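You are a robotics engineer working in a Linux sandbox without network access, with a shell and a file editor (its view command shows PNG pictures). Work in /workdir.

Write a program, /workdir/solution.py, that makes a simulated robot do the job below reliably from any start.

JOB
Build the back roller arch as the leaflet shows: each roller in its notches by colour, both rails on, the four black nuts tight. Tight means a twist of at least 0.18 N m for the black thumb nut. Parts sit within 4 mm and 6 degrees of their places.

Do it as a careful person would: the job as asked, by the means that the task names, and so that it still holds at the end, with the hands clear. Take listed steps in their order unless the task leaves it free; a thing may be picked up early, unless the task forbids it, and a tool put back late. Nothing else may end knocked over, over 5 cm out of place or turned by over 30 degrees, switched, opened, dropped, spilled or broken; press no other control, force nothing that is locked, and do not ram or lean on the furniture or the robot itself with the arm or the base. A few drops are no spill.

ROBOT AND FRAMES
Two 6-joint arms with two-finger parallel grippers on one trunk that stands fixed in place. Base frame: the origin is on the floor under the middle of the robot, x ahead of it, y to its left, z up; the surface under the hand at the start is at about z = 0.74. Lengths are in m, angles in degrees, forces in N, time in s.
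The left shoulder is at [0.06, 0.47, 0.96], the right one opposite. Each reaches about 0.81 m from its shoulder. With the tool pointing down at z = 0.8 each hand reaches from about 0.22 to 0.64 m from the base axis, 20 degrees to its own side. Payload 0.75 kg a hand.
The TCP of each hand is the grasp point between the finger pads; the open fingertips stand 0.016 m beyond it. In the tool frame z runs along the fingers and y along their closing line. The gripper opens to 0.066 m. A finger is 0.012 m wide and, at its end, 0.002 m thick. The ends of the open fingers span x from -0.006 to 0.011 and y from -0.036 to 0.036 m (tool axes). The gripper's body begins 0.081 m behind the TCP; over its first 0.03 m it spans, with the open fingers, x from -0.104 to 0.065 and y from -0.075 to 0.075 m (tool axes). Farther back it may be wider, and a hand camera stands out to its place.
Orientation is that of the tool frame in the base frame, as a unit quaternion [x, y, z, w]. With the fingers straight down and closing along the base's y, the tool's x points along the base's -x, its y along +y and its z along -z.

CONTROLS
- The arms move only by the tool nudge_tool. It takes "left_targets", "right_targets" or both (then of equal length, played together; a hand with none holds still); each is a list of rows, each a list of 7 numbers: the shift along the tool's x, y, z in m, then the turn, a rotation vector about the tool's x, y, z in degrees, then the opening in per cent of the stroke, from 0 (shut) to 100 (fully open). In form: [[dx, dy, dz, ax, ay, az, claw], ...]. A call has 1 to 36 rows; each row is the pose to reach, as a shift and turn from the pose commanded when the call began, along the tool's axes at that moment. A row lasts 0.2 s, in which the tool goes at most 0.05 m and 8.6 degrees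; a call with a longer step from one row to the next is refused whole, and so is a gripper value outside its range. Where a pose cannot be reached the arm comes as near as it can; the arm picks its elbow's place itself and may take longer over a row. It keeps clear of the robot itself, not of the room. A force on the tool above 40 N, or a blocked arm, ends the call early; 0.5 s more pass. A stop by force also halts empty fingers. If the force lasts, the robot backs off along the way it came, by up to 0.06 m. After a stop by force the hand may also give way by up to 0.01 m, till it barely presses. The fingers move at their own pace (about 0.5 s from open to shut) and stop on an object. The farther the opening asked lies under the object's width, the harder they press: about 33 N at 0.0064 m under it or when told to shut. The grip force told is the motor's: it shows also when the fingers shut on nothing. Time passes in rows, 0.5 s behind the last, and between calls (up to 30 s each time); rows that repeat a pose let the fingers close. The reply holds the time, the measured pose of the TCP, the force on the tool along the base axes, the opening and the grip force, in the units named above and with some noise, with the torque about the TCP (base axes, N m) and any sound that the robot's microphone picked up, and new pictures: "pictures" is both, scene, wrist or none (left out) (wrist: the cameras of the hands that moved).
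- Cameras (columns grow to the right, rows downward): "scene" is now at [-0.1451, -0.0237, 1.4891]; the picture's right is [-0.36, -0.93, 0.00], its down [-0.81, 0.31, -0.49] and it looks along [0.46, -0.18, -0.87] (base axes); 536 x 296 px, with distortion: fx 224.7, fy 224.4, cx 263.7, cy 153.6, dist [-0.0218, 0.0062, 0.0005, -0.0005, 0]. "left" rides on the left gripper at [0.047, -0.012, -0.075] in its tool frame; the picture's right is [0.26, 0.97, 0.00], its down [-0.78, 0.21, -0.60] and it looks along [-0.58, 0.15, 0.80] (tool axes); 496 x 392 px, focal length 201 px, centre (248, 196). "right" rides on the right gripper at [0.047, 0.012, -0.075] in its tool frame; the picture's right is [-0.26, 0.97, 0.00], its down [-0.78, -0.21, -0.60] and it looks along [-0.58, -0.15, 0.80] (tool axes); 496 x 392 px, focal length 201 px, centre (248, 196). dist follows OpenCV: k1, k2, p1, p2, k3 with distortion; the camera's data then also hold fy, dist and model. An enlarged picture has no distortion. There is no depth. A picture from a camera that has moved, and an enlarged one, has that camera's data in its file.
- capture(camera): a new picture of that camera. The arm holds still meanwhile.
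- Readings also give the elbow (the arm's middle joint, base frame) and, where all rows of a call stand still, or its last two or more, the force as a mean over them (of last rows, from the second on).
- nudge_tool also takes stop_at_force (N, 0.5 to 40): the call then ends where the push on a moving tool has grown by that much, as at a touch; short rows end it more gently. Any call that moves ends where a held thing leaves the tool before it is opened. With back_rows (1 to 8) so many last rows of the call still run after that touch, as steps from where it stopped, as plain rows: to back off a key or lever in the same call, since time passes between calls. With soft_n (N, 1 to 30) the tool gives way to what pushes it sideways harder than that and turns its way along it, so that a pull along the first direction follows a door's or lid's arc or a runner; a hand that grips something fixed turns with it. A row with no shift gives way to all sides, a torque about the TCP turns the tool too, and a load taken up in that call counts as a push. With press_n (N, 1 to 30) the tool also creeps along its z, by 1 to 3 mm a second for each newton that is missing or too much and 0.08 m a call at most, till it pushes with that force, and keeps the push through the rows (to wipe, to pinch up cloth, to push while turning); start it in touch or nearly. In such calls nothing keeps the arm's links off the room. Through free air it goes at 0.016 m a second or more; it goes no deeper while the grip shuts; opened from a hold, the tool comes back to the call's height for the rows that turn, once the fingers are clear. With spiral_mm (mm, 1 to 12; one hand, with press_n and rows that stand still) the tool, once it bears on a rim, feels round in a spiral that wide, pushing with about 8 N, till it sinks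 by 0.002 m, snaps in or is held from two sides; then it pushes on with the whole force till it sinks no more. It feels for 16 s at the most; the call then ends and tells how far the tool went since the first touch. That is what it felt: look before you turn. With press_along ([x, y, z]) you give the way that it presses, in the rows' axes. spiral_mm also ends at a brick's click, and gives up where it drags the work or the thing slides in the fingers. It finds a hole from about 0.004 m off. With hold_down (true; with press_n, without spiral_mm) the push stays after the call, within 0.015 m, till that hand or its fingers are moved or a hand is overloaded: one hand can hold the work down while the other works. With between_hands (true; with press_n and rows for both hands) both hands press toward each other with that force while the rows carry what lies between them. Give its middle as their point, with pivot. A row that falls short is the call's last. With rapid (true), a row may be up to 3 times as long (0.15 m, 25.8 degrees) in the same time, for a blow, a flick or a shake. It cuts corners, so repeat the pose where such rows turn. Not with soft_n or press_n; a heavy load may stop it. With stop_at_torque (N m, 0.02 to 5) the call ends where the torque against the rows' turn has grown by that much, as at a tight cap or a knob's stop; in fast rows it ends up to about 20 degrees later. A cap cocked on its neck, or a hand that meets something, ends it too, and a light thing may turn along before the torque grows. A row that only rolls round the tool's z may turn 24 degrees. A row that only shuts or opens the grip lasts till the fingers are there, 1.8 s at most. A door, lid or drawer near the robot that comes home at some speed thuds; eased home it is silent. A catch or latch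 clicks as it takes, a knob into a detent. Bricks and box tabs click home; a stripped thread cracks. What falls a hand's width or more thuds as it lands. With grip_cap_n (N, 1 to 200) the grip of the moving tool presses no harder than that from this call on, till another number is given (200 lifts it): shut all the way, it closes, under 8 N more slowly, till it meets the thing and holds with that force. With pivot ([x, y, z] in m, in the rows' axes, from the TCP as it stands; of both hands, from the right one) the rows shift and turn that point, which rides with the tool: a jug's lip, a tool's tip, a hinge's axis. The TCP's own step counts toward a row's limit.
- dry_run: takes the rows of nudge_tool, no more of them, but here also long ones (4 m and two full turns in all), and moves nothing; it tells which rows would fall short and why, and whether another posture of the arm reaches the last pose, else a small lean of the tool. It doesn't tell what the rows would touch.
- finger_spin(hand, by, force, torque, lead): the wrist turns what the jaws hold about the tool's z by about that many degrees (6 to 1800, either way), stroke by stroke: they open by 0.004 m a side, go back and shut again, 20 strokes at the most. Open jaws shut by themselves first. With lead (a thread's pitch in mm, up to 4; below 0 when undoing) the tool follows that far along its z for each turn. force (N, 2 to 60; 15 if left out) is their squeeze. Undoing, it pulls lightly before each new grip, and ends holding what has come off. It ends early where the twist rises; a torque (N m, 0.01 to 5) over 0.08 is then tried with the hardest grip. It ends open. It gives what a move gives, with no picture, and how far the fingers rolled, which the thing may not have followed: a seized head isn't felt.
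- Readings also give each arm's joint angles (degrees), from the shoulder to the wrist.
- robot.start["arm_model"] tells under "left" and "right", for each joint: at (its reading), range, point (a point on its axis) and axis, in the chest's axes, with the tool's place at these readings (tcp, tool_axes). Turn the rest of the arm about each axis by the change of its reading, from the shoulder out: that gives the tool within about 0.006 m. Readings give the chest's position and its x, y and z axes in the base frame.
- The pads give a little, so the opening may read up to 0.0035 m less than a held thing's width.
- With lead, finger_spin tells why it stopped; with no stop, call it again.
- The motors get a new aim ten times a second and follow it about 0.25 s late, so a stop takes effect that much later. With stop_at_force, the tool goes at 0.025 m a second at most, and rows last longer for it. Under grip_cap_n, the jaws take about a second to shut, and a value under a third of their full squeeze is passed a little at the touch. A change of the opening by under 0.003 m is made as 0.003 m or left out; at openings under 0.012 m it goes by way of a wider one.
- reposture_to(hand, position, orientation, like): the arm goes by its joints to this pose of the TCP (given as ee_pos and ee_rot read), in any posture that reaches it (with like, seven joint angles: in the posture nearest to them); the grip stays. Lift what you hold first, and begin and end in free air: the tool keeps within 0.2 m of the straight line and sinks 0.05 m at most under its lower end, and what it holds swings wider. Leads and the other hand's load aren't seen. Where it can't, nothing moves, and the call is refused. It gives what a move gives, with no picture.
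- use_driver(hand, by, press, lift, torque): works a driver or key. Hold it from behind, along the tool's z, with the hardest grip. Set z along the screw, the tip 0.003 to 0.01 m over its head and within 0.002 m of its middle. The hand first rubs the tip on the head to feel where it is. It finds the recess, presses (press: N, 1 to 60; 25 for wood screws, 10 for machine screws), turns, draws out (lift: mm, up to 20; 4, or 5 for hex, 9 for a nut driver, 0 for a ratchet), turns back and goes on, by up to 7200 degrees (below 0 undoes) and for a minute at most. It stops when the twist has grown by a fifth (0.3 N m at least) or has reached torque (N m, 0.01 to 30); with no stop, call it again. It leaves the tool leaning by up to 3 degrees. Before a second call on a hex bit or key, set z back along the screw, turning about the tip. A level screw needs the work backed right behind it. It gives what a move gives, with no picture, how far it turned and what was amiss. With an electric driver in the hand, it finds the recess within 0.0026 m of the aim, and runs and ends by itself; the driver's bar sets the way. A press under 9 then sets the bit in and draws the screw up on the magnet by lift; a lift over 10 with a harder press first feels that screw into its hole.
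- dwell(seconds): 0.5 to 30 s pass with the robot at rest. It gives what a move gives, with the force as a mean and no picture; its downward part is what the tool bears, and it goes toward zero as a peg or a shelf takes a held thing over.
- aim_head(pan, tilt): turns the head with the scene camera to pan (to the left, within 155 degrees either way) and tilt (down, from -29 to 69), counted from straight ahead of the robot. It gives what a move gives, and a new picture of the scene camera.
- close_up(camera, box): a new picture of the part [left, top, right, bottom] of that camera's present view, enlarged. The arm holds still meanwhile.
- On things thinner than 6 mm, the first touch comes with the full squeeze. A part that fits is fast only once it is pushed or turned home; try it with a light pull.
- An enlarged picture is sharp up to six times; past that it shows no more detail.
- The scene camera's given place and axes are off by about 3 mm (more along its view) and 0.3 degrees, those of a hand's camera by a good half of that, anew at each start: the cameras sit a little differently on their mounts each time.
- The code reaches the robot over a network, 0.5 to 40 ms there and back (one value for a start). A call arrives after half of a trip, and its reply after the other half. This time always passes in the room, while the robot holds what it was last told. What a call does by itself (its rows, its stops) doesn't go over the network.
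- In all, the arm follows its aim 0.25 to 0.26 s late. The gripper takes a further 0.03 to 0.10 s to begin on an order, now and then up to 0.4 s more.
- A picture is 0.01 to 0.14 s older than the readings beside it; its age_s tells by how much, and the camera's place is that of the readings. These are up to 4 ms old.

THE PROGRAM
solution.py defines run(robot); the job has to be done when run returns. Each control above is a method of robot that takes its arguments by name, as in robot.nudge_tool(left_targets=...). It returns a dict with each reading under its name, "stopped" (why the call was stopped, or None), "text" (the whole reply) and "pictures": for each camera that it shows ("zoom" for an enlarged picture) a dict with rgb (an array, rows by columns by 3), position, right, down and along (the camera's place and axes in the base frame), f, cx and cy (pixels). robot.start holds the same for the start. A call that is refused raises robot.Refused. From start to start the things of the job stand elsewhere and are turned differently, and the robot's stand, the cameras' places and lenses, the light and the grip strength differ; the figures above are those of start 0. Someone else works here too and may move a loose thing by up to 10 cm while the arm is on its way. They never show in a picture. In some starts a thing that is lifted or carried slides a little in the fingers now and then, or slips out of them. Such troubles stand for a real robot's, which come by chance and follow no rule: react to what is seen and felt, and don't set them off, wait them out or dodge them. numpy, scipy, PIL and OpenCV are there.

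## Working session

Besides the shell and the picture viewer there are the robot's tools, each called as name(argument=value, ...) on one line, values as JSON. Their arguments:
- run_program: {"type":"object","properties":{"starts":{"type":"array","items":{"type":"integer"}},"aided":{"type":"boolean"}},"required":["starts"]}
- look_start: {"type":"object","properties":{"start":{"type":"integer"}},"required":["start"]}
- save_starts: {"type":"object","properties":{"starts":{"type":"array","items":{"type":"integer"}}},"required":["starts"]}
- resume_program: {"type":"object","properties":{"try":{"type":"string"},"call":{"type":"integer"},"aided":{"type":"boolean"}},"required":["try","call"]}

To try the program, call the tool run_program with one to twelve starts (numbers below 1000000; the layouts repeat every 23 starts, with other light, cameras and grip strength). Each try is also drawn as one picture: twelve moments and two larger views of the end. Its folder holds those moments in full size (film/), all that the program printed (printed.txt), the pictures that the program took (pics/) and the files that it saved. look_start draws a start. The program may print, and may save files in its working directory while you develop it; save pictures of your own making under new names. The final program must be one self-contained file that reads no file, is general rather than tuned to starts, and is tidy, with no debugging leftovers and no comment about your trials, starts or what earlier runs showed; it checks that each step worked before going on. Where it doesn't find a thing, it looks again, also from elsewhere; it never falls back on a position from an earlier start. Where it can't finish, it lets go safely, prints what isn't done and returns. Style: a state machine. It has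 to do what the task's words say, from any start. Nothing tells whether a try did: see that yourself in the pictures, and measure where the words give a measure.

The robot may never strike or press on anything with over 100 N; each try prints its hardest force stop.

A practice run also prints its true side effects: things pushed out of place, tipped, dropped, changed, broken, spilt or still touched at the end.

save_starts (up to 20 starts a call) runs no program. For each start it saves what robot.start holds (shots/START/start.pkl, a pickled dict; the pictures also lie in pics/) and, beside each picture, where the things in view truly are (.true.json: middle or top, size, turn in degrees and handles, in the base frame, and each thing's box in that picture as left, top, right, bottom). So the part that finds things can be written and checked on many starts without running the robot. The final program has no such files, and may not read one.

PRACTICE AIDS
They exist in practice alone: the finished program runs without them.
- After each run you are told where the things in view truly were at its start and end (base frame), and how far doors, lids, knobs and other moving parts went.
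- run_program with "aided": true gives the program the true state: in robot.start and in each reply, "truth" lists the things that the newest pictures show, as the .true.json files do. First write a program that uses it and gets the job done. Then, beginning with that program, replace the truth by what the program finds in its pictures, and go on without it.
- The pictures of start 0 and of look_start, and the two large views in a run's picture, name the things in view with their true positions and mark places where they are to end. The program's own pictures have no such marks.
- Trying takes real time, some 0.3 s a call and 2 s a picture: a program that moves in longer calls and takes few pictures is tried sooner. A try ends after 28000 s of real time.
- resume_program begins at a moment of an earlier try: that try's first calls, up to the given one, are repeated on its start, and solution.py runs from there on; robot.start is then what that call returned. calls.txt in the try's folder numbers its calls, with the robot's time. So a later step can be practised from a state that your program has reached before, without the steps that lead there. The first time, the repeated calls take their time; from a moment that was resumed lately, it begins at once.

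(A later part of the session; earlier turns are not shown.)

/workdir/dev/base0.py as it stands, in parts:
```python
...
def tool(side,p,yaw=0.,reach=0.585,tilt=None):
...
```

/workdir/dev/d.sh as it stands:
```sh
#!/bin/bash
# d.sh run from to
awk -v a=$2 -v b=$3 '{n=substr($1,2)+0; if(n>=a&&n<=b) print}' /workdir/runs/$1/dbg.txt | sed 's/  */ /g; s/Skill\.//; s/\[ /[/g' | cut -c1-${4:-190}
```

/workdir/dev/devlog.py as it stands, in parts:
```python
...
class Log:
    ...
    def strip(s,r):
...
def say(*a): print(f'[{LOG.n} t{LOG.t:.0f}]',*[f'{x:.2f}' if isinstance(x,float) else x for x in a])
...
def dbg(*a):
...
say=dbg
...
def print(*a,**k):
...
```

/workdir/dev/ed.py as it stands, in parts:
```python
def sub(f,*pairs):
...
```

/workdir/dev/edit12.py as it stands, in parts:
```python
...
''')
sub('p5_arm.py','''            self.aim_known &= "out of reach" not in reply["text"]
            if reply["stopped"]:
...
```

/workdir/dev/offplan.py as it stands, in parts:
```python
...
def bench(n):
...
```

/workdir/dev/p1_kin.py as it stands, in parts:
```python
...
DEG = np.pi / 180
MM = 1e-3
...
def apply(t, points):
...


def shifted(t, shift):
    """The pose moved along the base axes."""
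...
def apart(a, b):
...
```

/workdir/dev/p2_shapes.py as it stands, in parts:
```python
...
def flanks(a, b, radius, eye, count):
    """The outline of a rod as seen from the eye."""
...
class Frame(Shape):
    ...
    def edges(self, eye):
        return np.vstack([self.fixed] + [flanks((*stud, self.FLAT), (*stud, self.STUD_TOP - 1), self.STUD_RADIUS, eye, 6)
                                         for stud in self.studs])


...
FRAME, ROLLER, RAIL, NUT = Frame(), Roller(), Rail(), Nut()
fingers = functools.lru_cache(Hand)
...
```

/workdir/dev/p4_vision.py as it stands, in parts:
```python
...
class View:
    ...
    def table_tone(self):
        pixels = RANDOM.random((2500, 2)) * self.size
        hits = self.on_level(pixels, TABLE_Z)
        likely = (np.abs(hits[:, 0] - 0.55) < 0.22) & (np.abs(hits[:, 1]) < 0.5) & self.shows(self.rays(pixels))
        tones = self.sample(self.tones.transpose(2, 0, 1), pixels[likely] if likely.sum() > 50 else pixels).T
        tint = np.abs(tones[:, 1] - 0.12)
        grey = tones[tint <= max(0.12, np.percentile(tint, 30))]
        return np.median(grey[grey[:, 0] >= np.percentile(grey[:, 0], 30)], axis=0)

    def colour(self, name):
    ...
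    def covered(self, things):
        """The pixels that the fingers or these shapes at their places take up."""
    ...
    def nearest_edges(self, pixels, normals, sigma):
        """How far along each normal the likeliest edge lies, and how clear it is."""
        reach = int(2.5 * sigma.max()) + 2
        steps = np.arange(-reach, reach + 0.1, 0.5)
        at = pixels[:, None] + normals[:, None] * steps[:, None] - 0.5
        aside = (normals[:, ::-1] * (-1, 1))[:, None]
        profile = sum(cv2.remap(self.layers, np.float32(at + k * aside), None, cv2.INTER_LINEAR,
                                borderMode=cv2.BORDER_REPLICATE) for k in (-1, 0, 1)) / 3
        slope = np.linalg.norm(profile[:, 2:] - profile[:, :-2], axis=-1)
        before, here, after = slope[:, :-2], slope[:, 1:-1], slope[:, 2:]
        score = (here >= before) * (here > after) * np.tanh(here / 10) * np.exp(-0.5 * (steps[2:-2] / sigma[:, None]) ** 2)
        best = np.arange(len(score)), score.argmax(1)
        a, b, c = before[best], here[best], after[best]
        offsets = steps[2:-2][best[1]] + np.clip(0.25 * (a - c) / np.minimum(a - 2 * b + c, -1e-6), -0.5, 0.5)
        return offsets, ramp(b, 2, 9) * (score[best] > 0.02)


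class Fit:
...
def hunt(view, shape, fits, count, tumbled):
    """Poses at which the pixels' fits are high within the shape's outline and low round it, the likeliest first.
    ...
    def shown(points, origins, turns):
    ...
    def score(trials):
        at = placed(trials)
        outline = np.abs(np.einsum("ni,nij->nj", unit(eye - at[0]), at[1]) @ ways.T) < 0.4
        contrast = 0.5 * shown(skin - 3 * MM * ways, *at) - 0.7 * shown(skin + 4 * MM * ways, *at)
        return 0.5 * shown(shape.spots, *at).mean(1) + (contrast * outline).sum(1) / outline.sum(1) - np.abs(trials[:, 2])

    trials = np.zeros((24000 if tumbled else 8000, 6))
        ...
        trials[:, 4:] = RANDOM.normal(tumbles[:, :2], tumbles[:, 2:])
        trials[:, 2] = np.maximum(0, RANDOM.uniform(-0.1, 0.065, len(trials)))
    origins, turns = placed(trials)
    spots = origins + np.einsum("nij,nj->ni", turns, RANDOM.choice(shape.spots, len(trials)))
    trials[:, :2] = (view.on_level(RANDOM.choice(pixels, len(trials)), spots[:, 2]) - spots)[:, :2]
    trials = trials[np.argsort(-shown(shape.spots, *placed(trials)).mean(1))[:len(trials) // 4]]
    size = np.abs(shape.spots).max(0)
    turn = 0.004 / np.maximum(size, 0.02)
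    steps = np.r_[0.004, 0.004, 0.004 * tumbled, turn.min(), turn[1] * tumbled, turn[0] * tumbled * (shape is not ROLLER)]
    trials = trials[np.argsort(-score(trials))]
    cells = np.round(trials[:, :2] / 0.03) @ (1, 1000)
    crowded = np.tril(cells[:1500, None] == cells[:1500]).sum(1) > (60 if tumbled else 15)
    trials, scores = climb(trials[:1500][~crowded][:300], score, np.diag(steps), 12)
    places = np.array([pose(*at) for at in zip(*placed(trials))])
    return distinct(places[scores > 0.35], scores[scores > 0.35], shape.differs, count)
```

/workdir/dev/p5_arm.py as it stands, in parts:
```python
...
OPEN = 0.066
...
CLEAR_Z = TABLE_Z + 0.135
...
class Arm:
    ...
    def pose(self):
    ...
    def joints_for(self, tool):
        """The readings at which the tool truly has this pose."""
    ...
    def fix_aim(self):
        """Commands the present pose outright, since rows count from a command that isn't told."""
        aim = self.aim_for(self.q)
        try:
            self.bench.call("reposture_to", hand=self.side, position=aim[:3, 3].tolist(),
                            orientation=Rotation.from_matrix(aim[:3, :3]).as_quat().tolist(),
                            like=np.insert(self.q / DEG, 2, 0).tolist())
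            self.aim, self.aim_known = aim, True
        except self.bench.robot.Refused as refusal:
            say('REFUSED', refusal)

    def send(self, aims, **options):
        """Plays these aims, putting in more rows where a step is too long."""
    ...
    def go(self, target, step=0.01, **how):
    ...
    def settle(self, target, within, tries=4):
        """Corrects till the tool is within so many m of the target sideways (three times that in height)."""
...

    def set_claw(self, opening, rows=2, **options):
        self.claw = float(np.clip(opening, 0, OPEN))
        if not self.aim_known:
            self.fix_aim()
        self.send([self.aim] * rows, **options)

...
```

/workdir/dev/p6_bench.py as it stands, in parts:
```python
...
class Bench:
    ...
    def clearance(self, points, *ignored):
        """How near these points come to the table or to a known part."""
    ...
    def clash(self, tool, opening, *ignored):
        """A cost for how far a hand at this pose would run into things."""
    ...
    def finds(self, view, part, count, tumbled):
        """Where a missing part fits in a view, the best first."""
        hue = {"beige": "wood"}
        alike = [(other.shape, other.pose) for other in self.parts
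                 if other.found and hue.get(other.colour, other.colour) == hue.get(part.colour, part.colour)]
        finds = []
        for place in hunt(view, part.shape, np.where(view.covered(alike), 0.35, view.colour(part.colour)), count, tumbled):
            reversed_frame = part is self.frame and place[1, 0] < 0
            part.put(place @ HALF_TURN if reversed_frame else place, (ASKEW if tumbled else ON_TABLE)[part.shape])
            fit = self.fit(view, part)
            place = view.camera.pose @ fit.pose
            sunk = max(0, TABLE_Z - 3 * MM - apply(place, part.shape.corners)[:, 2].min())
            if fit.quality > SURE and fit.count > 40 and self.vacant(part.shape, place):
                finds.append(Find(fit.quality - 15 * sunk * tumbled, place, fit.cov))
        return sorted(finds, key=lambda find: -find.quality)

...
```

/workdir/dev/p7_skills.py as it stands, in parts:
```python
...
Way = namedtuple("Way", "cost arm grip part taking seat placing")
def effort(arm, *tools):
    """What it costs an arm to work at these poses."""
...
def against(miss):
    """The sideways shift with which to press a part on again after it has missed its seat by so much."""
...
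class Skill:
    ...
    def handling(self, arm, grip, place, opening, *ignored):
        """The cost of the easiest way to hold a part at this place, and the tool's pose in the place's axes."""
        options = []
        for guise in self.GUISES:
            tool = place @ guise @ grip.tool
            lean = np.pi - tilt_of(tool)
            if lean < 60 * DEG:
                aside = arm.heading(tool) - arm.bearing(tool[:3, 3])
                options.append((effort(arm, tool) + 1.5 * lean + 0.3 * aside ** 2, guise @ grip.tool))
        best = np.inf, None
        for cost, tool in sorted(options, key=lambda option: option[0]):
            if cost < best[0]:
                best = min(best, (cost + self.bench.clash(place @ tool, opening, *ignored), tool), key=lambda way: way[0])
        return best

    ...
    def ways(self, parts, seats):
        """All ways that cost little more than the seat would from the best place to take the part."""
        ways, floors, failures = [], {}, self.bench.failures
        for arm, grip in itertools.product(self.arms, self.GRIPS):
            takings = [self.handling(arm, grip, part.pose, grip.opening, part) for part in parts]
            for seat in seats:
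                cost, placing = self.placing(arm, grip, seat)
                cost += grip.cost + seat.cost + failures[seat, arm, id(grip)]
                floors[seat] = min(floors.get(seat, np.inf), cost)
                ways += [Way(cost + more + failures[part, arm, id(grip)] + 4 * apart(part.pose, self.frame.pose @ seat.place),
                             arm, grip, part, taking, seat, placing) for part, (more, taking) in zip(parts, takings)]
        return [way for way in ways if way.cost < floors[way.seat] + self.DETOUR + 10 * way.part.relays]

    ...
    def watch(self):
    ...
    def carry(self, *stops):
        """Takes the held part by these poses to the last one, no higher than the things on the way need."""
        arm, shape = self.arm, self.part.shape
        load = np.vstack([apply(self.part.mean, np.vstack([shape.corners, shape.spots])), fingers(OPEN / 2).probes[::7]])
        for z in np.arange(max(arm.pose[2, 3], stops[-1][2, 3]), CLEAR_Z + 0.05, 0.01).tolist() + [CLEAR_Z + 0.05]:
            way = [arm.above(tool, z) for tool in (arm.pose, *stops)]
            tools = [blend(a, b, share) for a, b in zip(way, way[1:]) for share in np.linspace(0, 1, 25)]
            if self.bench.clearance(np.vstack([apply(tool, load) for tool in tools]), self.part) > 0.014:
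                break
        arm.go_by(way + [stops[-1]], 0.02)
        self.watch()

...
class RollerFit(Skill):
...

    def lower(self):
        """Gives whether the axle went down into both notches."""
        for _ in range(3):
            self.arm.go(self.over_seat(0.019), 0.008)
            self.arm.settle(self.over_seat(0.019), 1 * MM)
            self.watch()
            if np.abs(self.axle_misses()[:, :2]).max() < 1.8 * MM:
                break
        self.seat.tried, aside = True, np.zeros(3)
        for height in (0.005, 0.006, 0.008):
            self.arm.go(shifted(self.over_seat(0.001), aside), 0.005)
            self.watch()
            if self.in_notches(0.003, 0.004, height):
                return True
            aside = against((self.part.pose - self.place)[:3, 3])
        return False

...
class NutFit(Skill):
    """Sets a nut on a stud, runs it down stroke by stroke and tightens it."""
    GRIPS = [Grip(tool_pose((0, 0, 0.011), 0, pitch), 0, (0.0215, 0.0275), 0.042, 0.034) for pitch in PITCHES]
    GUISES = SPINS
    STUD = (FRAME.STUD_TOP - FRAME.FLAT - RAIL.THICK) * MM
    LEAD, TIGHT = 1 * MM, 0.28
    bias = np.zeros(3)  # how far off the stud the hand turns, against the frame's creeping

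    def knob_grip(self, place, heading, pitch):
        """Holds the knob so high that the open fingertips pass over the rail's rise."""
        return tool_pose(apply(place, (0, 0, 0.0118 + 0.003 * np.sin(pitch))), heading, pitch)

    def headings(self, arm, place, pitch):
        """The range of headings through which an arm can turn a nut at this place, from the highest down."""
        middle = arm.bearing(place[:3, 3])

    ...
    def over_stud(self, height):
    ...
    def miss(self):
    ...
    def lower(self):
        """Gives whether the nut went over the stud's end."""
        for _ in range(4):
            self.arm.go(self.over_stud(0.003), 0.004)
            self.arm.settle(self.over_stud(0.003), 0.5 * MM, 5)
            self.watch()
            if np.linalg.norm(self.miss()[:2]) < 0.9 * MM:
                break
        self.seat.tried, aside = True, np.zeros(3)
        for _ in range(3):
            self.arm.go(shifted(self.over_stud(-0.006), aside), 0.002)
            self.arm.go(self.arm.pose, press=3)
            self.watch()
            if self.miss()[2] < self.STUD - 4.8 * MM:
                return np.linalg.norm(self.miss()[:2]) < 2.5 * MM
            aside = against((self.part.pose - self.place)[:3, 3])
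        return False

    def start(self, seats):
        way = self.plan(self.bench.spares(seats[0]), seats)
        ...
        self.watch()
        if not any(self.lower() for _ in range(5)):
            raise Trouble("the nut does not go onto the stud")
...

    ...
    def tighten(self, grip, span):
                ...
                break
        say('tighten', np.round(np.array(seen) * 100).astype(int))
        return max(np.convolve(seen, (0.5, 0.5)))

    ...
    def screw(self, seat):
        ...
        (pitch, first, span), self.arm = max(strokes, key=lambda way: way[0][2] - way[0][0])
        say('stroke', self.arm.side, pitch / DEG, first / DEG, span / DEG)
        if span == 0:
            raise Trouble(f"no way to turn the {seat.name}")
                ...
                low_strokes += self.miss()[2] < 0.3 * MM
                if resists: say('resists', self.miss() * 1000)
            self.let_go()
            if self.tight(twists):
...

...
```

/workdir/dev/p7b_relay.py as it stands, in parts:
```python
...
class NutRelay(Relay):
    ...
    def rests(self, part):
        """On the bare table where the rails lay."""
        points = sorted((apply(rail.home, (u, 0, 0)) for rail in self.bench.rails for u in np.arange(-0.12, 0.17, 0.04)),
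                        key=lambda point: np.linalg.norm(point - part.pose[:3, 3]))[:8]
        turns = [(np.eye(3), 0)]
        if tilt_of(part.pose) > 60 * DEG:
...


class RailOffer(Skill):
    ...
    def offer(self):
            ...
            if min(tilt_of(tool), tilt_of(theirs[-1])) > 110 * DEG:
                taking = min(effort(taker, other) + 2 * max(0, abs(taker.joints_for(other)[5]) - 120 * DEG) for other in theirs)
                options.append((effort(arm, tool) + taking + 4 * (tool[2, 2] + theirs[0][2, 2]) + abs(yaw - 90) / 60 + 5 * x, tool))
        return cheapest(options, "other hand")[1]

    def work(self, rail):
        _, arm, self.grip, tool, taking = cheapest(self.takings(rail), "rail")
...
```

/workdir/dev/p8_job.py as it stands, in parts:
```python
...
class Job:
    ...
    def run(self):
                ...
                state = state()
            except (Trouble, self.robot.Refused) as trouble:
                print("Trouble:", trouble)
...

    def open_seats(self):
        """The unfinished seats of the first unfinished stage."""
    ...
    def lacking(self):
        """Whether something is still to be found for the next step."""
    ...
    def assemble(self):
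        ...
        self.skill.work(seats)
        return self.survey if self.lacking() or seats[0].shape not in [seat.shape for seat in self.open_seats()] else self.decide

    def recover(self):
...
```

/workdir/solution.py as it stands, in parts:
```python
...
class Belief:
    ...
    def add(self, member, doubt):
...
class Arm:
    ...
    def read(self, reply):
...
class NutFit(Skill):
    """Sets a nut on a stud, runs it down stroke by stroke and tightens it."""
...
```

```bash
cd /workdir/dev; grep -n "PRINT" ../runs/038_start555551/dbg.txt; n=$(grep "does not go onto" ../runs/038_start555551/dbg.txt | head -1 | sed 's/\[\([0-9]*\) .*/\1/'); ./d.sh 038_start555551 $((n-115)) $((n+50)) 150
```

```text
224:[758 t1474] PRINT Trouble: the nut does not go onto the stud
319:[1216 t2471] PRINT The arch is built.
320:[1216 t2471] PRINT t 2471.30 cpu 129
[646 t1306] NutFit.regrip [0.87 0.87] [-0.02 0.14 0.21] off [-0. 1.4 -0. -0.1 0.1 -0. ] 24.30 frame [525.7 -102.5 94. ]
[654 t1326] NutFit.regrip [0.87 0.86] [-0.09 0.06 -0.03] off [0.4 0.5 -2. -0.1 -0.2 -0.2] 24.30 frame [525.6 -102.6 94. ]
[655 t1329] !! stopped 655 stopped in row 11 (right hand): the torque grew by the amount asked; the commanded pose is now the measured one
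[655 t1329] resists [-0.09 0.06 -0.03]
[663 t1340] NutFit.regrip [0.86 0.85] [-0.19 -0.61 0.16] off [0.3 0.2 0.2 -0.1 -0. 0.4] 24.30 frame [525.2 -103. 94.1]
[669 t1348] tighten [15 22 20 24 32 30]
[671 t1351] SEATED near right nut [0.86 0.85] [-0.2 -0.6 0.2 0.2 -0.1 -0. ]
[672 t1353] plan far right nut right cost 2.03 grip 2 lean 11 11 120
[674 t1359] sight nut [nan 0.82]
[676 t1362] sight nut [nan 0.75]
[679 t1366] pick nut right 24.30 [654.52 -402.41 740.11]
[681 t1368] follow_held [nan 0.8] in hand [2.96 0.01 8.76] d [-1. 0. 0.9 0.7 4.9 0. ] miss [-143.9 -50.6 -1. ]
[682 t1368] follow_held [0.8 0.7] in hand [3.29 0.03 8.11] d [-0.5 0. 0.6 -0.1 0.2 -0. ] miss [-143.9 -50.1 -0.4]
[684 t1374] follow_held [0.83 0.78] in hand [3.33 0.03 8.1 ] d [-0. -0. -0. -0. 0. -0.] miss [-1. 1.8 32.9]
[686 t1376] follow_held [0.88 0.78] in hand [3.35 0.03 8.1 ] d [-0. 0. 0. -0. 0. -0.] miss [-0.1 -0.5 21.4]
[693 t1386] follow_held [0.87 0.78] in hand [3.4 0.01 8.04] d [-0.1 -0. 0. -0.1 0. 0. ] miss [0.4 0.5 15.8]
[696 t1391] follow_held [0.87 0.76] in hand [3.4 0.02 8.01] d [-0. 0. 0. -0. -0. -0.] miss [0.5 -0. 12.9]
[699 t1395] follow_held [0.86 0.77] in hand [3.41 0.02 7.99] d [-0. -0. 0. -0. 0. -0.] miss [0.3 -2.7 13.2]
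[702 t1399] follow_held [0.86 0.77] in hand [3.43 0.02 7.95] d [-0. 0. 0. -0. 0. -0.] miss [-0.2 -2.3 13.1]
[704 t1401] follow_held [0.86 0.77] in hand [3.45 0.01 7.96] d [-0. -0. -0. -0.1 0. 0. ] miss [0. 0.6 14.8]
[707 t1405] follow_held [0.86 0.78] in hand [3.46 0. 7.97] d [-0. -0. -0. -0. 0.1 -0. ] miss [-0.2 -1.5 13.3]
[710 t1409] follow_held [0.86 0.78] in hand [3.47 -0. 7.98] d [-0. -0. -0. -0. 0. 0.] miss [-0.2 -1.9 13.1]
[713 t1413] follow_held [0.84 0.78] in hand [3.49 -0. 7.94] d [-0. -0. 0. -0. 0.1 -0. ] miss [-0.5 -2.3 13.2]
[720 t1423] follow_held [0.85 0.78] in hand [3.5 -0. 7.92] d [-0. 0. 0. -0. 0. -0.] miss [0.4 0.8 15.5]
[724 t1428] follow_held [0.84 0.78] in hand [3.51 -0. 7.89] d [-0. -0. 0. -0. 0. 0.] miss [0.5 0.3 16.1]
[727 t1433] follow_held [0.89 0.78] in hand [3.55 -0. 7.89] d [-0. 0. 0. -0. 0. -0.] miss [0.1 -0.5 13.2]
[730 t1437] follow_held [0.86 0.79] in hand [3.59 -0. 7.85] d [-0.1 0. 0. -0. 0.1 -0. ] miss [-0.4 -1.4 13.3]
[733 t1441] follow_held [0.86 0.79] in hand [3.58 -0. 7.85] d [0. 0. 0. -0. 0. -0.] miss [-0.3 -2.1 13.1]
[737 t1446] follow_held [0.87 0.78] in hand [3.6 0. 7.82] d [-0. 0. 0. -0. 0. -0.] miss [-0.6 -0.4 15.8]
[740 t1450] follow_held [0.86 0.77] in hand [3.61 -0. 7.81] d [-0. -0. -0. -0. 0. 0.] miss [0.1 -1. 13.2]
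[743 t1454] follow_held [0.86 0.79] in hand [3.66 0. 7.76] d [-0.1 0. 0. -0. 0.1 -0. ] miss [-0.4 -1.8 13.3]
[746 t1458] follow_held [0.86 0.79] in hand [3.71 0. 7.7 ] d [-0.1 0. 0. -0. 0.1 -0. ] miss [-0.8 -1.2 13.1]
[749 t1462] follow_held [0.87 0.78] in hand [3.69 0. 7.72] d [0. -0. -0. -0. 0. 0.] miss [0.4 -0.2 15.4]
[752 t1466] follow_held [0.85 0.78] in hand [3.69 -0. 7.68] d [-0. -0. 0. -0. 0. -0.] miss [0.6 -0.8 13.5]
[755 t1470] follow_held [0.86 0.78] in hand [3.68 0. 7.66] d [0. 0. 0. -0. 0. -0.] miss [0.3 -1.1 13.4]
[758 t1474] follow_held [0.87 0.79] in hand [3.75 0. 7.64] d [-0.1 0. -0. -0. 0.1 -0. ] miss [0. -1.5 13.5]
[758 t1474] PRINT Trouble: the nut does not go onto the stud
[767 t1499] finds 767 nut [(0.84, [649, -401, 745], 4), (0.83, [650, -403, 744], 10), (0.81, [636, -393, 758], 5), (0.79, [658, -405, 746], 51)]
[768 t1499] finds 768 nut [(0.82, [552, -161, 773], 124), (0.72, [564, -164, 761], 125), (0.71, [553, -150, 756], 59), (0.66, [551, -101, 753], 88)]
[769 t1499] finds 769 nut [(0.85, [653, -402, 742], 1), (0.84, [651, -402, 745], 7), (0.82, [639, -395, 756], 2), (0.73, [658, -405, 749], 58)]
[769 t1499] Bench.look_from_head missing ['nut']
[772 t1510] finds 772 nut [(0.83, [652, -403, 743], 6), (0.82, [652, -403, 743], 5), (0.81, [651, -403, 744], 6), (0.77, [649, -404, 746], 7)]
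[775 t1513] Bench.inspect nut [653.43 -402.34 742.31] True [656. -404. 740. 0. 0. -164.] tilt 0
[775 t1513] plan far right nut right cost 2.27 grip 3 lean 16 16 120
[777 t1521] sight nut [nan 0.86]
[779 t1524] sight nut [nan 0.77]
[783 t1530] pick nut right 24.30 [655.54 -404.44 740.1 ]
[785 t1532] follow_held [nan 0.86] in hand [3.7 -0.02 9.81] d [0.9 -0.2 1.1 -1.1 -4.6 -0. ] miss [-145.5 -48.6 1. ]
[786 t1532] follow_held [0.86 0.72] in hand [3.88 0.06 9.43] d [0.3 -0.2 0.3 -0.1 -0.1 -0. ] miss [-145.4 -48.4 1.3]
[788 t1538] follow_held [0.82 0.86] in hand [3.92 0.07 9.42] d [0.1 -0. -0. -0.1 0. -0. ] miss [-0.2 -0.2 33.1]
[790 t1540] follow_held [0.86 0.85] in hand [3.97 0.08 9.37] d [0. -0. 0. -0.1 0. -0. ] miss [-0.5 0.1 21.1]
[797 t1550] follow_held [0.87 0.84] in hand [3.98 0.08 9.34] d [0. -0. 0. -0. -0. -0.] miss [-0.5 -0.5 14.7]
[800 t1555] follow_held [0.87 0.81] in hand [4.66 0.05 8.85] d [0.8 -0.2 0.2 -0.8 -3.4 -0. ] miss [-1.1 0.2 6.9]
[801 t1556] !! stopped 801 stopped in row 3 (right hand): the torque grew by the amount asked; the commanded pose is now the measured one
[804 t1560] stroke right 0.00 131.21 220.00
[808 t1567] NutFit.regrip [0.81 0.83] [-0.07 -0.1 6.4 ] off [-0.9 -0. -0.3 -0.1 0.1 -0.2] 24.60 frame [526.2 -102.8 94.4]
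```

```bash
cd /workdir/dev; cat p1_kin.py; awk 'length>120{print FILENAME":"FNR": "length}' p[1-8]*.py; which pyflakes flake8 pylint pycodestyle; python3 -c "import pyflakes" 
```

```text
"""Builds the back roller arch: six rollers by colour, two keeper rails, four thumb nuts.

Poses are 4x4 matrices in the base frame; lengths are in m and angles in rad.
"""
import functools
import itertools
from collections import Counter, namedtuple

import cv2
import numpy as np
from scipy.optimize import linear_sum_assignment
from scipy.spatial import ConvexHull
from scipy.spatial.transform import Rotation

DEG = np.pi / 180
MM = 1e-3
SIDES = {"left": 1.0, "right": -1.0}
TABLE_Z = 0.74
RANDOM = np.random.default_rng(0)


class Trouble(Exception):
    """A step did not work out."""


class Stopped(Trouble):
    """A move ended early."""


def cheapest(options, what):
    """The option whose first item, its cost, is the least."""
    best = min(options, key=lambda option: option[0], default=[np.inf])
    if not np.isfinite(best[0]):
        raise Trouble(f"no way to reach the {what}")
    return best


# ---------------------------------------------------------------- poses

def rot(vector):
    return cv2.Rodrigues(np.asarray(vector, float))[0]


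def rotvec(matrix):
    return Rotation.from_matrix(matrix).as_rotvec()


def pose(position=(0, 0, 0), turn=(0, 0, 0)):
    """A pose from a position and a rotation vector or matrix."""
    out = np.eye(4)
    out[:3, 3] = position
    out[:3, :3] = turn if np.ndim(turn) == 2 else rot(turn)
    return out


HALF_TURN = pose(turn=(0, 0, np.pi))


def flat(x, y, yaw, z=TABLE_Z):
    return pose((x, y, z), (0, 0, yaw))


def inv(t):
    return pose(-t[:3, :3].T @ t[:3, 3], t[:3, :3].T)


def apply(t, points):
    return np.asarray(points) @ t[:3, :3].T + t[:3, 3]


def shifted(t, shift):
    """The pose moved along the base axes."""
    return pose(shift) @ t


def raised(t, height):
    return shifted(t, (0, 0, height))


def backed(tool, way):
    return tool @ pose((0, 0, -way))


def turned(t, point, angle):
    """The pose turned about the upright through a point."""
    return pose(point, (0, 0, angle)) @ pose(np.negative(point)) @ t


def twist(t):
    """Shift and rotation vector of a pose, as six numbers."""
    return np.r_[t[:3, 3], rotvec(t[:3, :3])]


def untwist(six):
    return pose(six[:3], six[3:])


def adjoint(t):
    """Takes a small twist in the pose's own axes to the same twist in the base frame."""
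    r = t[:3, :3]
    return np.block([[r, np.cross(t[:3, 3], r.T).T], [np.zeros((3, 3)), r]])


def blend(a, b, share):
    return a @ untwist(twist(inv(a) @ b) * share)


def yaw_of(t):
    return np.arctan2(t[1, 0], t[0, 0])


def wrap(angle, period=2 * np.pi):
    return (angle + period / 2) % period - period / 2


def unit(v):
    v = np.asarray(v, float)
    return v / (np.linalg.norm(v, axis=-1, keepdims=True) + 1e-12)


def tilt_of(t):
    return np.arccos(np.clip(t[2, 2], -1, 1))


def apart(a, b):
    return np.linalg.norm(a[:3, 3] - b[:3, 3])


# ---------------------------------------------------------------- kinematics

ELBOW = np.array([0.05955, 0.0, 0.3])
UPPER_ARM, FOREARM, HAND = np.linalg.norm(ELBOW), 0.3, 0.1998
ELBOW_SET = np.arctan2(ELBOW[0], ELBOW[2])
JOINT_LOW = np.array([-170, -100, 24, -110, 12, -170]) * DEG
JOINT_HIGH = np.array([170, 68.5, 165, 110, 118, 170]) * DEG
JOINT_SLACK = np.array([4, 1, 6, 25, 7, 4]) * DEG  # how far a move may pass the limits that plans keep to
DOWN = np.diag([-1.0, 1.0, -1.0])


def shoulder(side):
    return np.array([0.06, 0.47 * SIDES[side], 0.96])


def chain(side, q):
    """The tool's pose and the six joints' axes and places at joint angles q."""
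    s = -SIDES[side]
    swung = rot((0, 0, s * q[0]))
    upper = swung @ rot((0, q[1], 0))
    fore = upper @ rot((0, q[2], 0))
    rolled = fore @ rot((0, 0, s * q[3]))
    hand = rolled @ rot((0, q[4], 0)) @ rot((0, 0, s * q[5]))
    elbow = shoulder(side) + upper @ ELBOW
    wrist = elbow + FOREARM * fore[:, 2]
    axes = np.array([s * swung[:, 2], swung[:, 1], swung[:, 1], s * fore[:, 2], rolled[:, 1], s * hand[:, 2]])
    places = np.array([shoulder(side), shoulder(side), elbow, wrist, wrist, wrist])
    return pose(wrist + HAND * hand[:, 2], hand), axes, places


def forward(side, q):
    return chain(side, q)[0]


def inverse(side, tool):
    """Joint angles (elbow up) for a tool pose, or for the nearest one if the arm is too short."""
    s = -SIDES[side]
    x, y, z = tool[:3, 3] - HAND * tool[:3, 2] - shoulder(side)
    cosine = (x * x + y * y + z * z - UPPER_ARM ** 2 - FOREARM ** 2) / (2 * UPPER_ARM * FOREARM)
    cosine = np.clip(cosine, -1, np.cos(10 * DEG))
    bend, turn = np.arccos(cosine), np.arctan2(y, x)
    lean = np.arctan2(np.hypot(x, y), z) - np.arctan2(FOREARM * np.sin(bend), UPPER_ARM + FOREARM * cosine)
    m = (rot((0, 0, turn)) @ rot((0, lean + bend, 0))).T @ tool[:3, :3]
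    return np.array([s * turn, lean - ELBOW_SET, bend + ELBOW_SET, s * np.arctan2(m[1, 2], m[0, 2]),
                     np.arccos(np.clip(m[2, 2], -1, 1)), s * np.arctan2(m[2, 1], -m[2, 0])])


def levers(side, q):
    """For each joint, the levers of weights at the elbow, the wrist and the TCP."""
    tool, axes, places = chain(side, q)
    arms = np.array([places[2], places[3], tool[:3, 3]])[None] - places[:, None]
    out = (np.cross(arms, (0, 0, -1.0)) * axes[:, None]).sum(-1)
    out[3:, 0] = 0
    return out


def read_joints(side, reply):
    """The joint angles, made finer than their readings with the places of the elbow and the TCP."""
    q = np.delete(reply[side + "_joint angles"], 2) * DEG
    tool, axes, places = chain(side, q)
    told = Rotation.from_quat(reply[side + "_ee_rot"]).as_matrix()
    at_elbow = np.cross(axes, places[2] - places).T * [1, 1, 0, 0, 0, 0]
    slopes = np.vstack([np.cross(axes, tool[:3, 3] - places).T * 6, at_elbow * 6, axes.T * 0.7, np.eye(6)])
    misses = np.r_[(reply[side + "_ee_pos"] - tool[:3, 3]) * 6, (reply[side + "_elbow"] - places[2]) * 6,
                   rotvec(told @ tool[:3, :3].T) * 0.7, np.zeros(6)]
    return q + np.linalg.lstsq(slopes, misses, rcond=None)[0]
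p2_shapes.py:150: 121
p4_vision.py:99: 123
p4_vision.py:248: 122
p4_vision.py:262: 122
p6_bench.py:196: 123
p7_skills.py:54: 122
p7_skills.py:69: 126
p7_skills.py:154: 121
p7b_relay.py:58: 121
p7b_relay.py:93: 128
p7b_relay.py:94: 132
p8_job.py:108: 129which: no pyflakes in (/usr/local/sbin:/usr/local/bin:/usr/sbin:/usr/bin:/sbin:/bin)
which: no flake8 in (/usr/local/sbin:/usr/local/bin:/usr/sbin:/usr/bin:/sbin:/bin)
which: no pylint in (/usr/local/sbin:/usr/local/bin:/usr/sbin:/usr/bin:/sbin:/bin)
which: no pycodestyle in (/usr/local/sbin:/usr/local/bin:/usr/sbin:/usr/bin:/sbin:/bin)
Traceback (most recent call last):
  File "<string>", line 1, in <module>
    import pyflakes
ModuleNotFoundError: No module named 'pyflakes'
```

```bash
cd /workdir/dev; grep -n "set_claw(" p*.py | cut -c1-140; python3 - <<'EOF'
from ed import *
sub('p2_shapes.py',
'''        return np.vstack([self.fixed] + [flanks((*stud, self.FLAT), (*stud, self.STUD_TOP - 1), self.STUD_RADIUS, eye, 6)
                                         for stud in self.studs])''',
'''        studs = [flanks((*stud, self.FLAT), (*stud, self.STUD_TOP - 1), self.STUD_RADIUS, eye, 6)
                 for stud in self.studs]
        return np.vstack([self.fixed] + studs)''')
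sub('p4_vision.py',
'''        score = (here >= before) * (here > after) * np.tanh(here / 10) * np.exp(-0.5 * (steps[2:-2] / sigma[:, None]) ** 2)
''',
'''        peaks = (here >= before) * (here > after) * np.tanh(here / 10)
        score = peaks * np.exp(-0.5 * (steps[2:-2] / sigma[:, None]) ** 2)
''',
'''        return 0.5 * shown(shape.spots, *at).mean(1) + (contrast * outline).sum(1) / outline.sum(1) - np.abs(trials[:, 2])
''',
'''        contrast = (contrast * outline).sum(1) / outline.sum(1)
        return 0.5 * shown(shape.spots, *at).mean(1) + contrast - np.abs(trials[:, 2])
''',
'''    steps = np.r_[0.004, 0.004, 0.004 * tumbled, turn.min(), turn[1] * tumbled, turn[0] * tumbled * (shape is not ROLLER)]
''',
'''    steps = np.r_[0.004, 0.004, 0.004 * tumbled,
                  turn.min(), turn[1] * tumbled, turn[0] * tumbled * (shape is not ROLLER)]
''',
'''        tint = np.abs(tones[:, 1] - 0.12)
        grey = tones[tint <= max(0.12, np.percentile(tint, 30))]''',
'''        cast = np.abs(tones[:, 1] - 0.12)
        grey = tones[cast <= max(0.12, np.percentile(cast, 30))]''')
sub('p5_arm.py',
'''        except self.bench.robot.Refused as refusal:
            say('REFUSED', refusal)
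''',
'''        except self.bench.robot.Refused:
            pass  # the reckoned command serves till the next attempt
''',
'def set_claw(self, opening, rows=2, **options):','def set_claw(self, opening, rows=2):',
'self.send([self.aim] * rows, **options)','self.send([self.aim] * rows)')
sub('p6_bench.py',
'''        finds = []
        for place in hunt(view, part.shape, np.where(view.covered(alike), 0.35, view.colour(part.colour)), count, tumbled):
''',
'''        finds, likeness = [], np.where(view.covered(alike), 0.35, view.colour(part.colour))
        for place in hunt(view, part.shape, likeness, count, tumbled):
''')
sub('p7_skills.py',
'''                best = min(best, (cost + self.bench.clash(place @ tool, opening, *ignored), tool), key=lambda way: way[0])
''',
'''                cost += self.bench.clash(place @ tool, opening, *ignored)
                best = (cost, tool) if cost < best[0] else best
''',
'''                ways += [Way(cost + more + failures[part, arm, id(grip)] + 4 * apart(part.pose, self.frame.pose @ seat.place),
                             arm, grip, part, taking, seat, placing) for part, (more, taking) in zip(parts, takings)]
''',
'''                for part, (more, taking) in zip(parts, takings):
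                    more += failures[part, arm, id(grip)] + 4 * apart(part.pose, self.frame.pose @ seat.place)
                    ways.append(Way(cost + more, arm, grip, part, taking, seat, placing))
''',
'''            if self.bench.clearance(np.vstack([apply(tool, load) for tool in tools]), self.part) > 0.014:''',
'''            if self.bench.clearance(np.vstack([apply(tool, load) for tool in tools]), self.part) > 0.014:''',
'''        for z in np.arange(max(arm.pose[2, 3], stops[-1][2, 3]), CLEAR_Z + 0.05, 0.01).tolist() + [CLEAR_Z + 0.05]:
''',
'''        lowest, highest = max(arm.pose[2, 3], stops[-1][2, 3]), CLEAR_Z + 0.05
        for z in (*np.arange(lowest, highest, 0.01), highest):
''',
'''        load = np.vstack([apply(self.part.mean, np.vstack([shape.corners, shape.spots])), fingers(OPEN / 2).probes[::7]])
''',
'''        load = np.vstack([apply(self.part.mean, np.r_[shape.corners, shape.spots]), fingers(OPEN / 2).probes[::7]])
''',
"        say('tighten', np.round(np.array(seen) * 100).astype(int))\n",'',
"        say('stroke', self.arm.side, pitch / DEG, first / DEG, span / DEG)\n",'',
"                if resists: say('resists', self.miss() * 1000)\n",'',
'''    bias = np.zeros(3)  # how far off the stud the hand turns, against the frame's creeping
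''',
'''    OFFSETS = np.array([(0, 0, 0), (0, 0, 0), (1.2, 0, 0), (-1.2, 0, 0), (0, 1.2, 0), (0, -1.2, 0)]) * MM
    bias = np.zeros(3)  # how far off the stud the hand turns, against the frame's creeping
''',
'''    def lower(self):
        """Gives whether the nut went over the stud's end."""
        for _ in range(4):
            self.arm.go(self.over_stud(0.003), 0.004)
            self.arm.settle(self.over_stud(0.003), 0.5 * MM, 5)
            self.watch()
            if np.linalg.norm(self.miss()[:2]) < 0.9 * MM:
                break
        self.seat.tried, aside = True, np.zeros(3)
        for _ in range(3):
            self.arm.go(shifted(self.over_stud(-0.006), aside), 0.002)
''',
'''    def lower(self, offset):
        """Gives whether the nut went over the stud's end, when aimed so far beside where that is seen."""
        def astray():
            return (self.part.pose - shifted(self.place, offset))[:3, 3]

        for _ in range(4):
            self.arm.go(shifted(self.over_stud(0.003), offset), 0.004)
            self.arm.settle(shifted(self.over_stud(0.003), offset), 0.5 * MM, 5)
            self.watch()
            if np.linalg.norm(astray()[:2]) < 0.9 * MM:
                break
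        self.seat.tried, aside = True, np.zeros(3)
        for _ in range(3):
            self.arm.go(shifted(self.over_stud(-0.006), offset + aside), 0.002)
''',
'''                return np.linalg.norm(self.miss()[:2]) < 2.5 * MM
            aside = against((self.part.pose - self.place)[:3, 3])
''',
'''                return np.linalg.norm(self.miss()[:2]) < 2.5 * MM
            aside = against(astray())
''',
'        if not any(self.lower() for _ in range(5)):','        if not any(self.lower(offset) for offset in self.OFFSETS):')
sub('p7b_relay.py',
'''        points = sorted((apply(rail.home, (u, 0, 0)) for rail in self.bench.rails for u in np.arange(-0.12, 0.17, 0.04)),
                        key=lambda point: np.linalg.norm(point - part.pose[:3, 3]))[:8]
''',
'''        points = [apply(rail.home, (u, 0, 0)) for rail in self.bench.rails for u in np.arange(-0.12, 0.17, 0.04)]
        points = sorted(points, key=lambda point: np.linalg.norm(point - part.pose[:3, 3]))[:8]
''',
'''                taking = min(effort(taker, other) + 2 * max(0, abs(taker.joints_for(other)[5]) - 120 * DEG) for other in theirs)
                options.append((effort(arm, tool) + taking + 4 * (tool[2, 2] + theirs[0][2, 2]) + abs(yaw - 90) / 60 + 5 * x, tool))
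''',
'''                taking = min(effort(taker, other) + 2 * max(0, abs(taker.joints_for(other)[5]) - 120 * DEG)
                             for other in theirs)
                leaning = 4 * (tool[2, 2] + theirs[0][2, 2])
                options.append((effort(arm, tool) + taking + leaning + abs(yaw - 90) / 60 + 5 * x, tool))
''')
sub('p8_job.py',
'''        return self.survey if self.lacking() or seats[0].shape not in [seat.shape for seat in self.open_seats()] else self.decide
''',
'''        more_alike = any(seat.shape is seats[0].shape for seat in self.open_seats())
        return self.decide if more_alike and not self.lacking() else self.survey
''',
'except (Trouble, self.robot.Refused) as trouble:','except (Trouble, self.robot.Refused, np.linalg.LinAlgError) as trouble:')
EOF
awk 'length>120{print FILENAME":"FNR": "length}' p[1-8]*.py; grep -n "say(" p[1-8]*.py; grep -n "home" p[1-8]*.py | cut -c1-170
```

```text
p5_arm.py:205:    def set_claw(self, opening, rows=2, **options):
p5_arm.py:214:            self.set_claw(self.gap + 0.012)
p7_skills.py:108:        arm.set_claw(0, 4)
p7_skills.py:165:        self.arm.set_claw(self.grip.release, 3)
p7_skills.py:572:        arm.set_claw(0, 3)
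p6_bench.py:22:        self.found, self.home = False, None
p6_bench.py:212:            tumbled = part.home is not None and part is not self.frame
p6_bench.py:223:                part.home = part.pose if part.found else None
p6_bench.py:265:        home = tool_pose((0.24, 0.44 * SIDES[arm.side], 1.05), -0.2 * SIDES[arm.side])
p6_bench.py:266:        if apart(arm.pose, home) > 0.05:
p6_bench.py:267:            arm.travel(home)
p7_skills.py:262:        homes = sorted((part.home for part in self.bench.rollers), key=lambda home: apart(home, near))
p7_skills.py:263:        room = near[0, 3] - np.median([home[0, 3] for home in homes[:3]]) - self.LIMIT
p7b_relay.py:7:        return [(other.home, 0) for other in self.bench.parts if other.shape is part.shape and other.home is not None]
p7b_relay.py:58:        points = [apply(rail.home, (u, 0, 0)) for rail in self.bench.rails for u in np.arange(-0.12, 0.17, 0.04)]
```

```bash
cd /workdir/dev; cat >> devlog.py <<'EOF'
_twist=NutFit.twist;SEEN=[]
def _tw(s):
    r=_twist(s);SEEN.append(r);return r
NutFit.twist=_tw
_tighten=NutFit.tighten
def _ti(s,*a):
    SEEN.clear();r=_tighten(s,*a);dbg('tighten',np.round(np.array(SEEN)*100).astype(int));return r
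NutFit.tighten=_ti
_stroke=NutFit.stroke
def _st(s,*a):
    r=_stroke(s,*a)
    if r: dbg('resists',s.miss()*1000)
    return r
NutFit.stroke=_st
_lower=NutFit.lower
def _lo(s,o):
    r=_lower(s,o);dbg('NutFit.lower',o*1000,r);return r
NutFit.lower=_lo
EOF
cat > build.py <<'EOF'
"""build.py final | dev [extra]"""
import sys,glob
parts=['p1_kin','p2_shapes','p3_belief','p4_vision','p5_arm','p6_bench','p7_skills','p7b_relay','p8_job']
text='\n\n\n'.join(open(f'/workdir/dev/{p}.py').read().strip('\n') for p in parts)+'\n'
if sys.argv[1]!='final': text+=''.join(open('/workdir/dev/'+f).read() for f in ['devlog.py']+sys.argv[2:])
open('/workdir/solution.py','w').write(text)
EOF
cat > mk.sh <<'EOF'
#!/bin/bash
cd /workdir/dev; python3 build.py dev $1; python3 -c "import sys;sys.path.insert(0,'..');import solution"
EOF
python3 build.py final; wc ../solution.py
python3 - <<'EOF'
import ast,re,collections
src=open('/workdir/solution.py').read();t=ast.parse(src)
words=collections.Counter(re.findall(r'[A-Za-z_]\w*',src))
defs=set()
for n in ast.walk(t):
    if isinstance(n,(ast.FunctionDef,ast.ClassDef)): defs.add(n.name)
    if isinstance(n,ast.Name) and isinstance(n.ctx,ast.Store): defs.add(n.id)
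    if isinstance(n,ast.Attribute) and isinstance(n.ctx,ast.Store): defs.add(n.attr)
    if isinstance(n,ast.arg): defs.add(n.arg)
    if isinstance(n,ast.alias): defs.add(n.asname or n.name)
print('used once',[d for d in defs if words[d]<2])
# unused locals / params
for f in ast.walk(t):
    if isinstance(f,ast.FunctionDef):
        st={n.id for n in ast.walk(f) if isinstance(n,ast.Name) and isinstance(n.ctx,ast.Store)}|{a.arg for a in ast.walk(f.args) if isinstance(a,ast.arg)}
        ld={n.id for n in ast.walk(f) if isinstance(n,ast.Name) and isinstance(n.ctx,ast.Load)}
        u=st-ld-{'_','self'}
        if u: print(f.name,f.lineno,u)
# attributes stored but never loaded
st={n.attr for n in ast.walk(t) if isinstance(n,ast.Attribute) and isinstance(n.ctx,ast.Store)};ld={n.attr for n in ast.walk(t) if isinstance(n,ast.Attribute) and isinstance(n.ctx,ast.Load)}
print('attrs never read',st-ld)
print([i+1 for i,l in enumerate(src.split('\n')) if len(l)>120 or l!=l.rstrip()], '\n\n\n\n' in src)
EOF
./mk.sh; (OMP_NUM_THREADS=1 timeout 560 python3 mock.py "range(0,23,3)" 2>&1 | tail -12)
```

```text
  2224  12695 105428 ../solution.py
used once []
edges 393 {'eye'}
attrs never read set()
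[] False
0 Dl485/97 OK 17s
3 Dl519/96 Dr504/91 OK 17s
6 Dl516/95 Dr506/91 OK 17s
9 lbroR6g3(17,17) ltroL5g3(17,44) Dr556/88 Dl540/94 OK 16s
12 Dl503/103 OK 16s
15 Dl517/96 Dr505/92 OK 16s
18 Dl515/88 Dr503/84 OK 16s
21 Dl489/100 fraR4g0(6,6) OK 16s
```

```bash
cd /workdir/dev; python3 -c "
import random
random.seed(5);L=list(range(23));random.shuffle(L)
for b in (L[:12],L[12:]+L[:1],L[1:13]): print([random.randrange(200,43000)*23+l for l in b])"; tail -3 ../solution.py
```

```text
[279057, 591619, 245166, 113042, 213780, 936018, 935299, 675108, 195575, 203921, 7290, 12609]
[320313, 329385, 254604, 255531, 440664, 477379, 304382, 817390, 947772, 313268, 278434, 301367]
[582235, 454972, 37119, 549028, 630003, 254752, 224216, 402253, 102767, 504826, 458832, 913690]
def _lo(s,o):
    r=_lower(s,o);dbg('NutFit.lower',o*1000,r);return r
NutFit.lower=_lo
```

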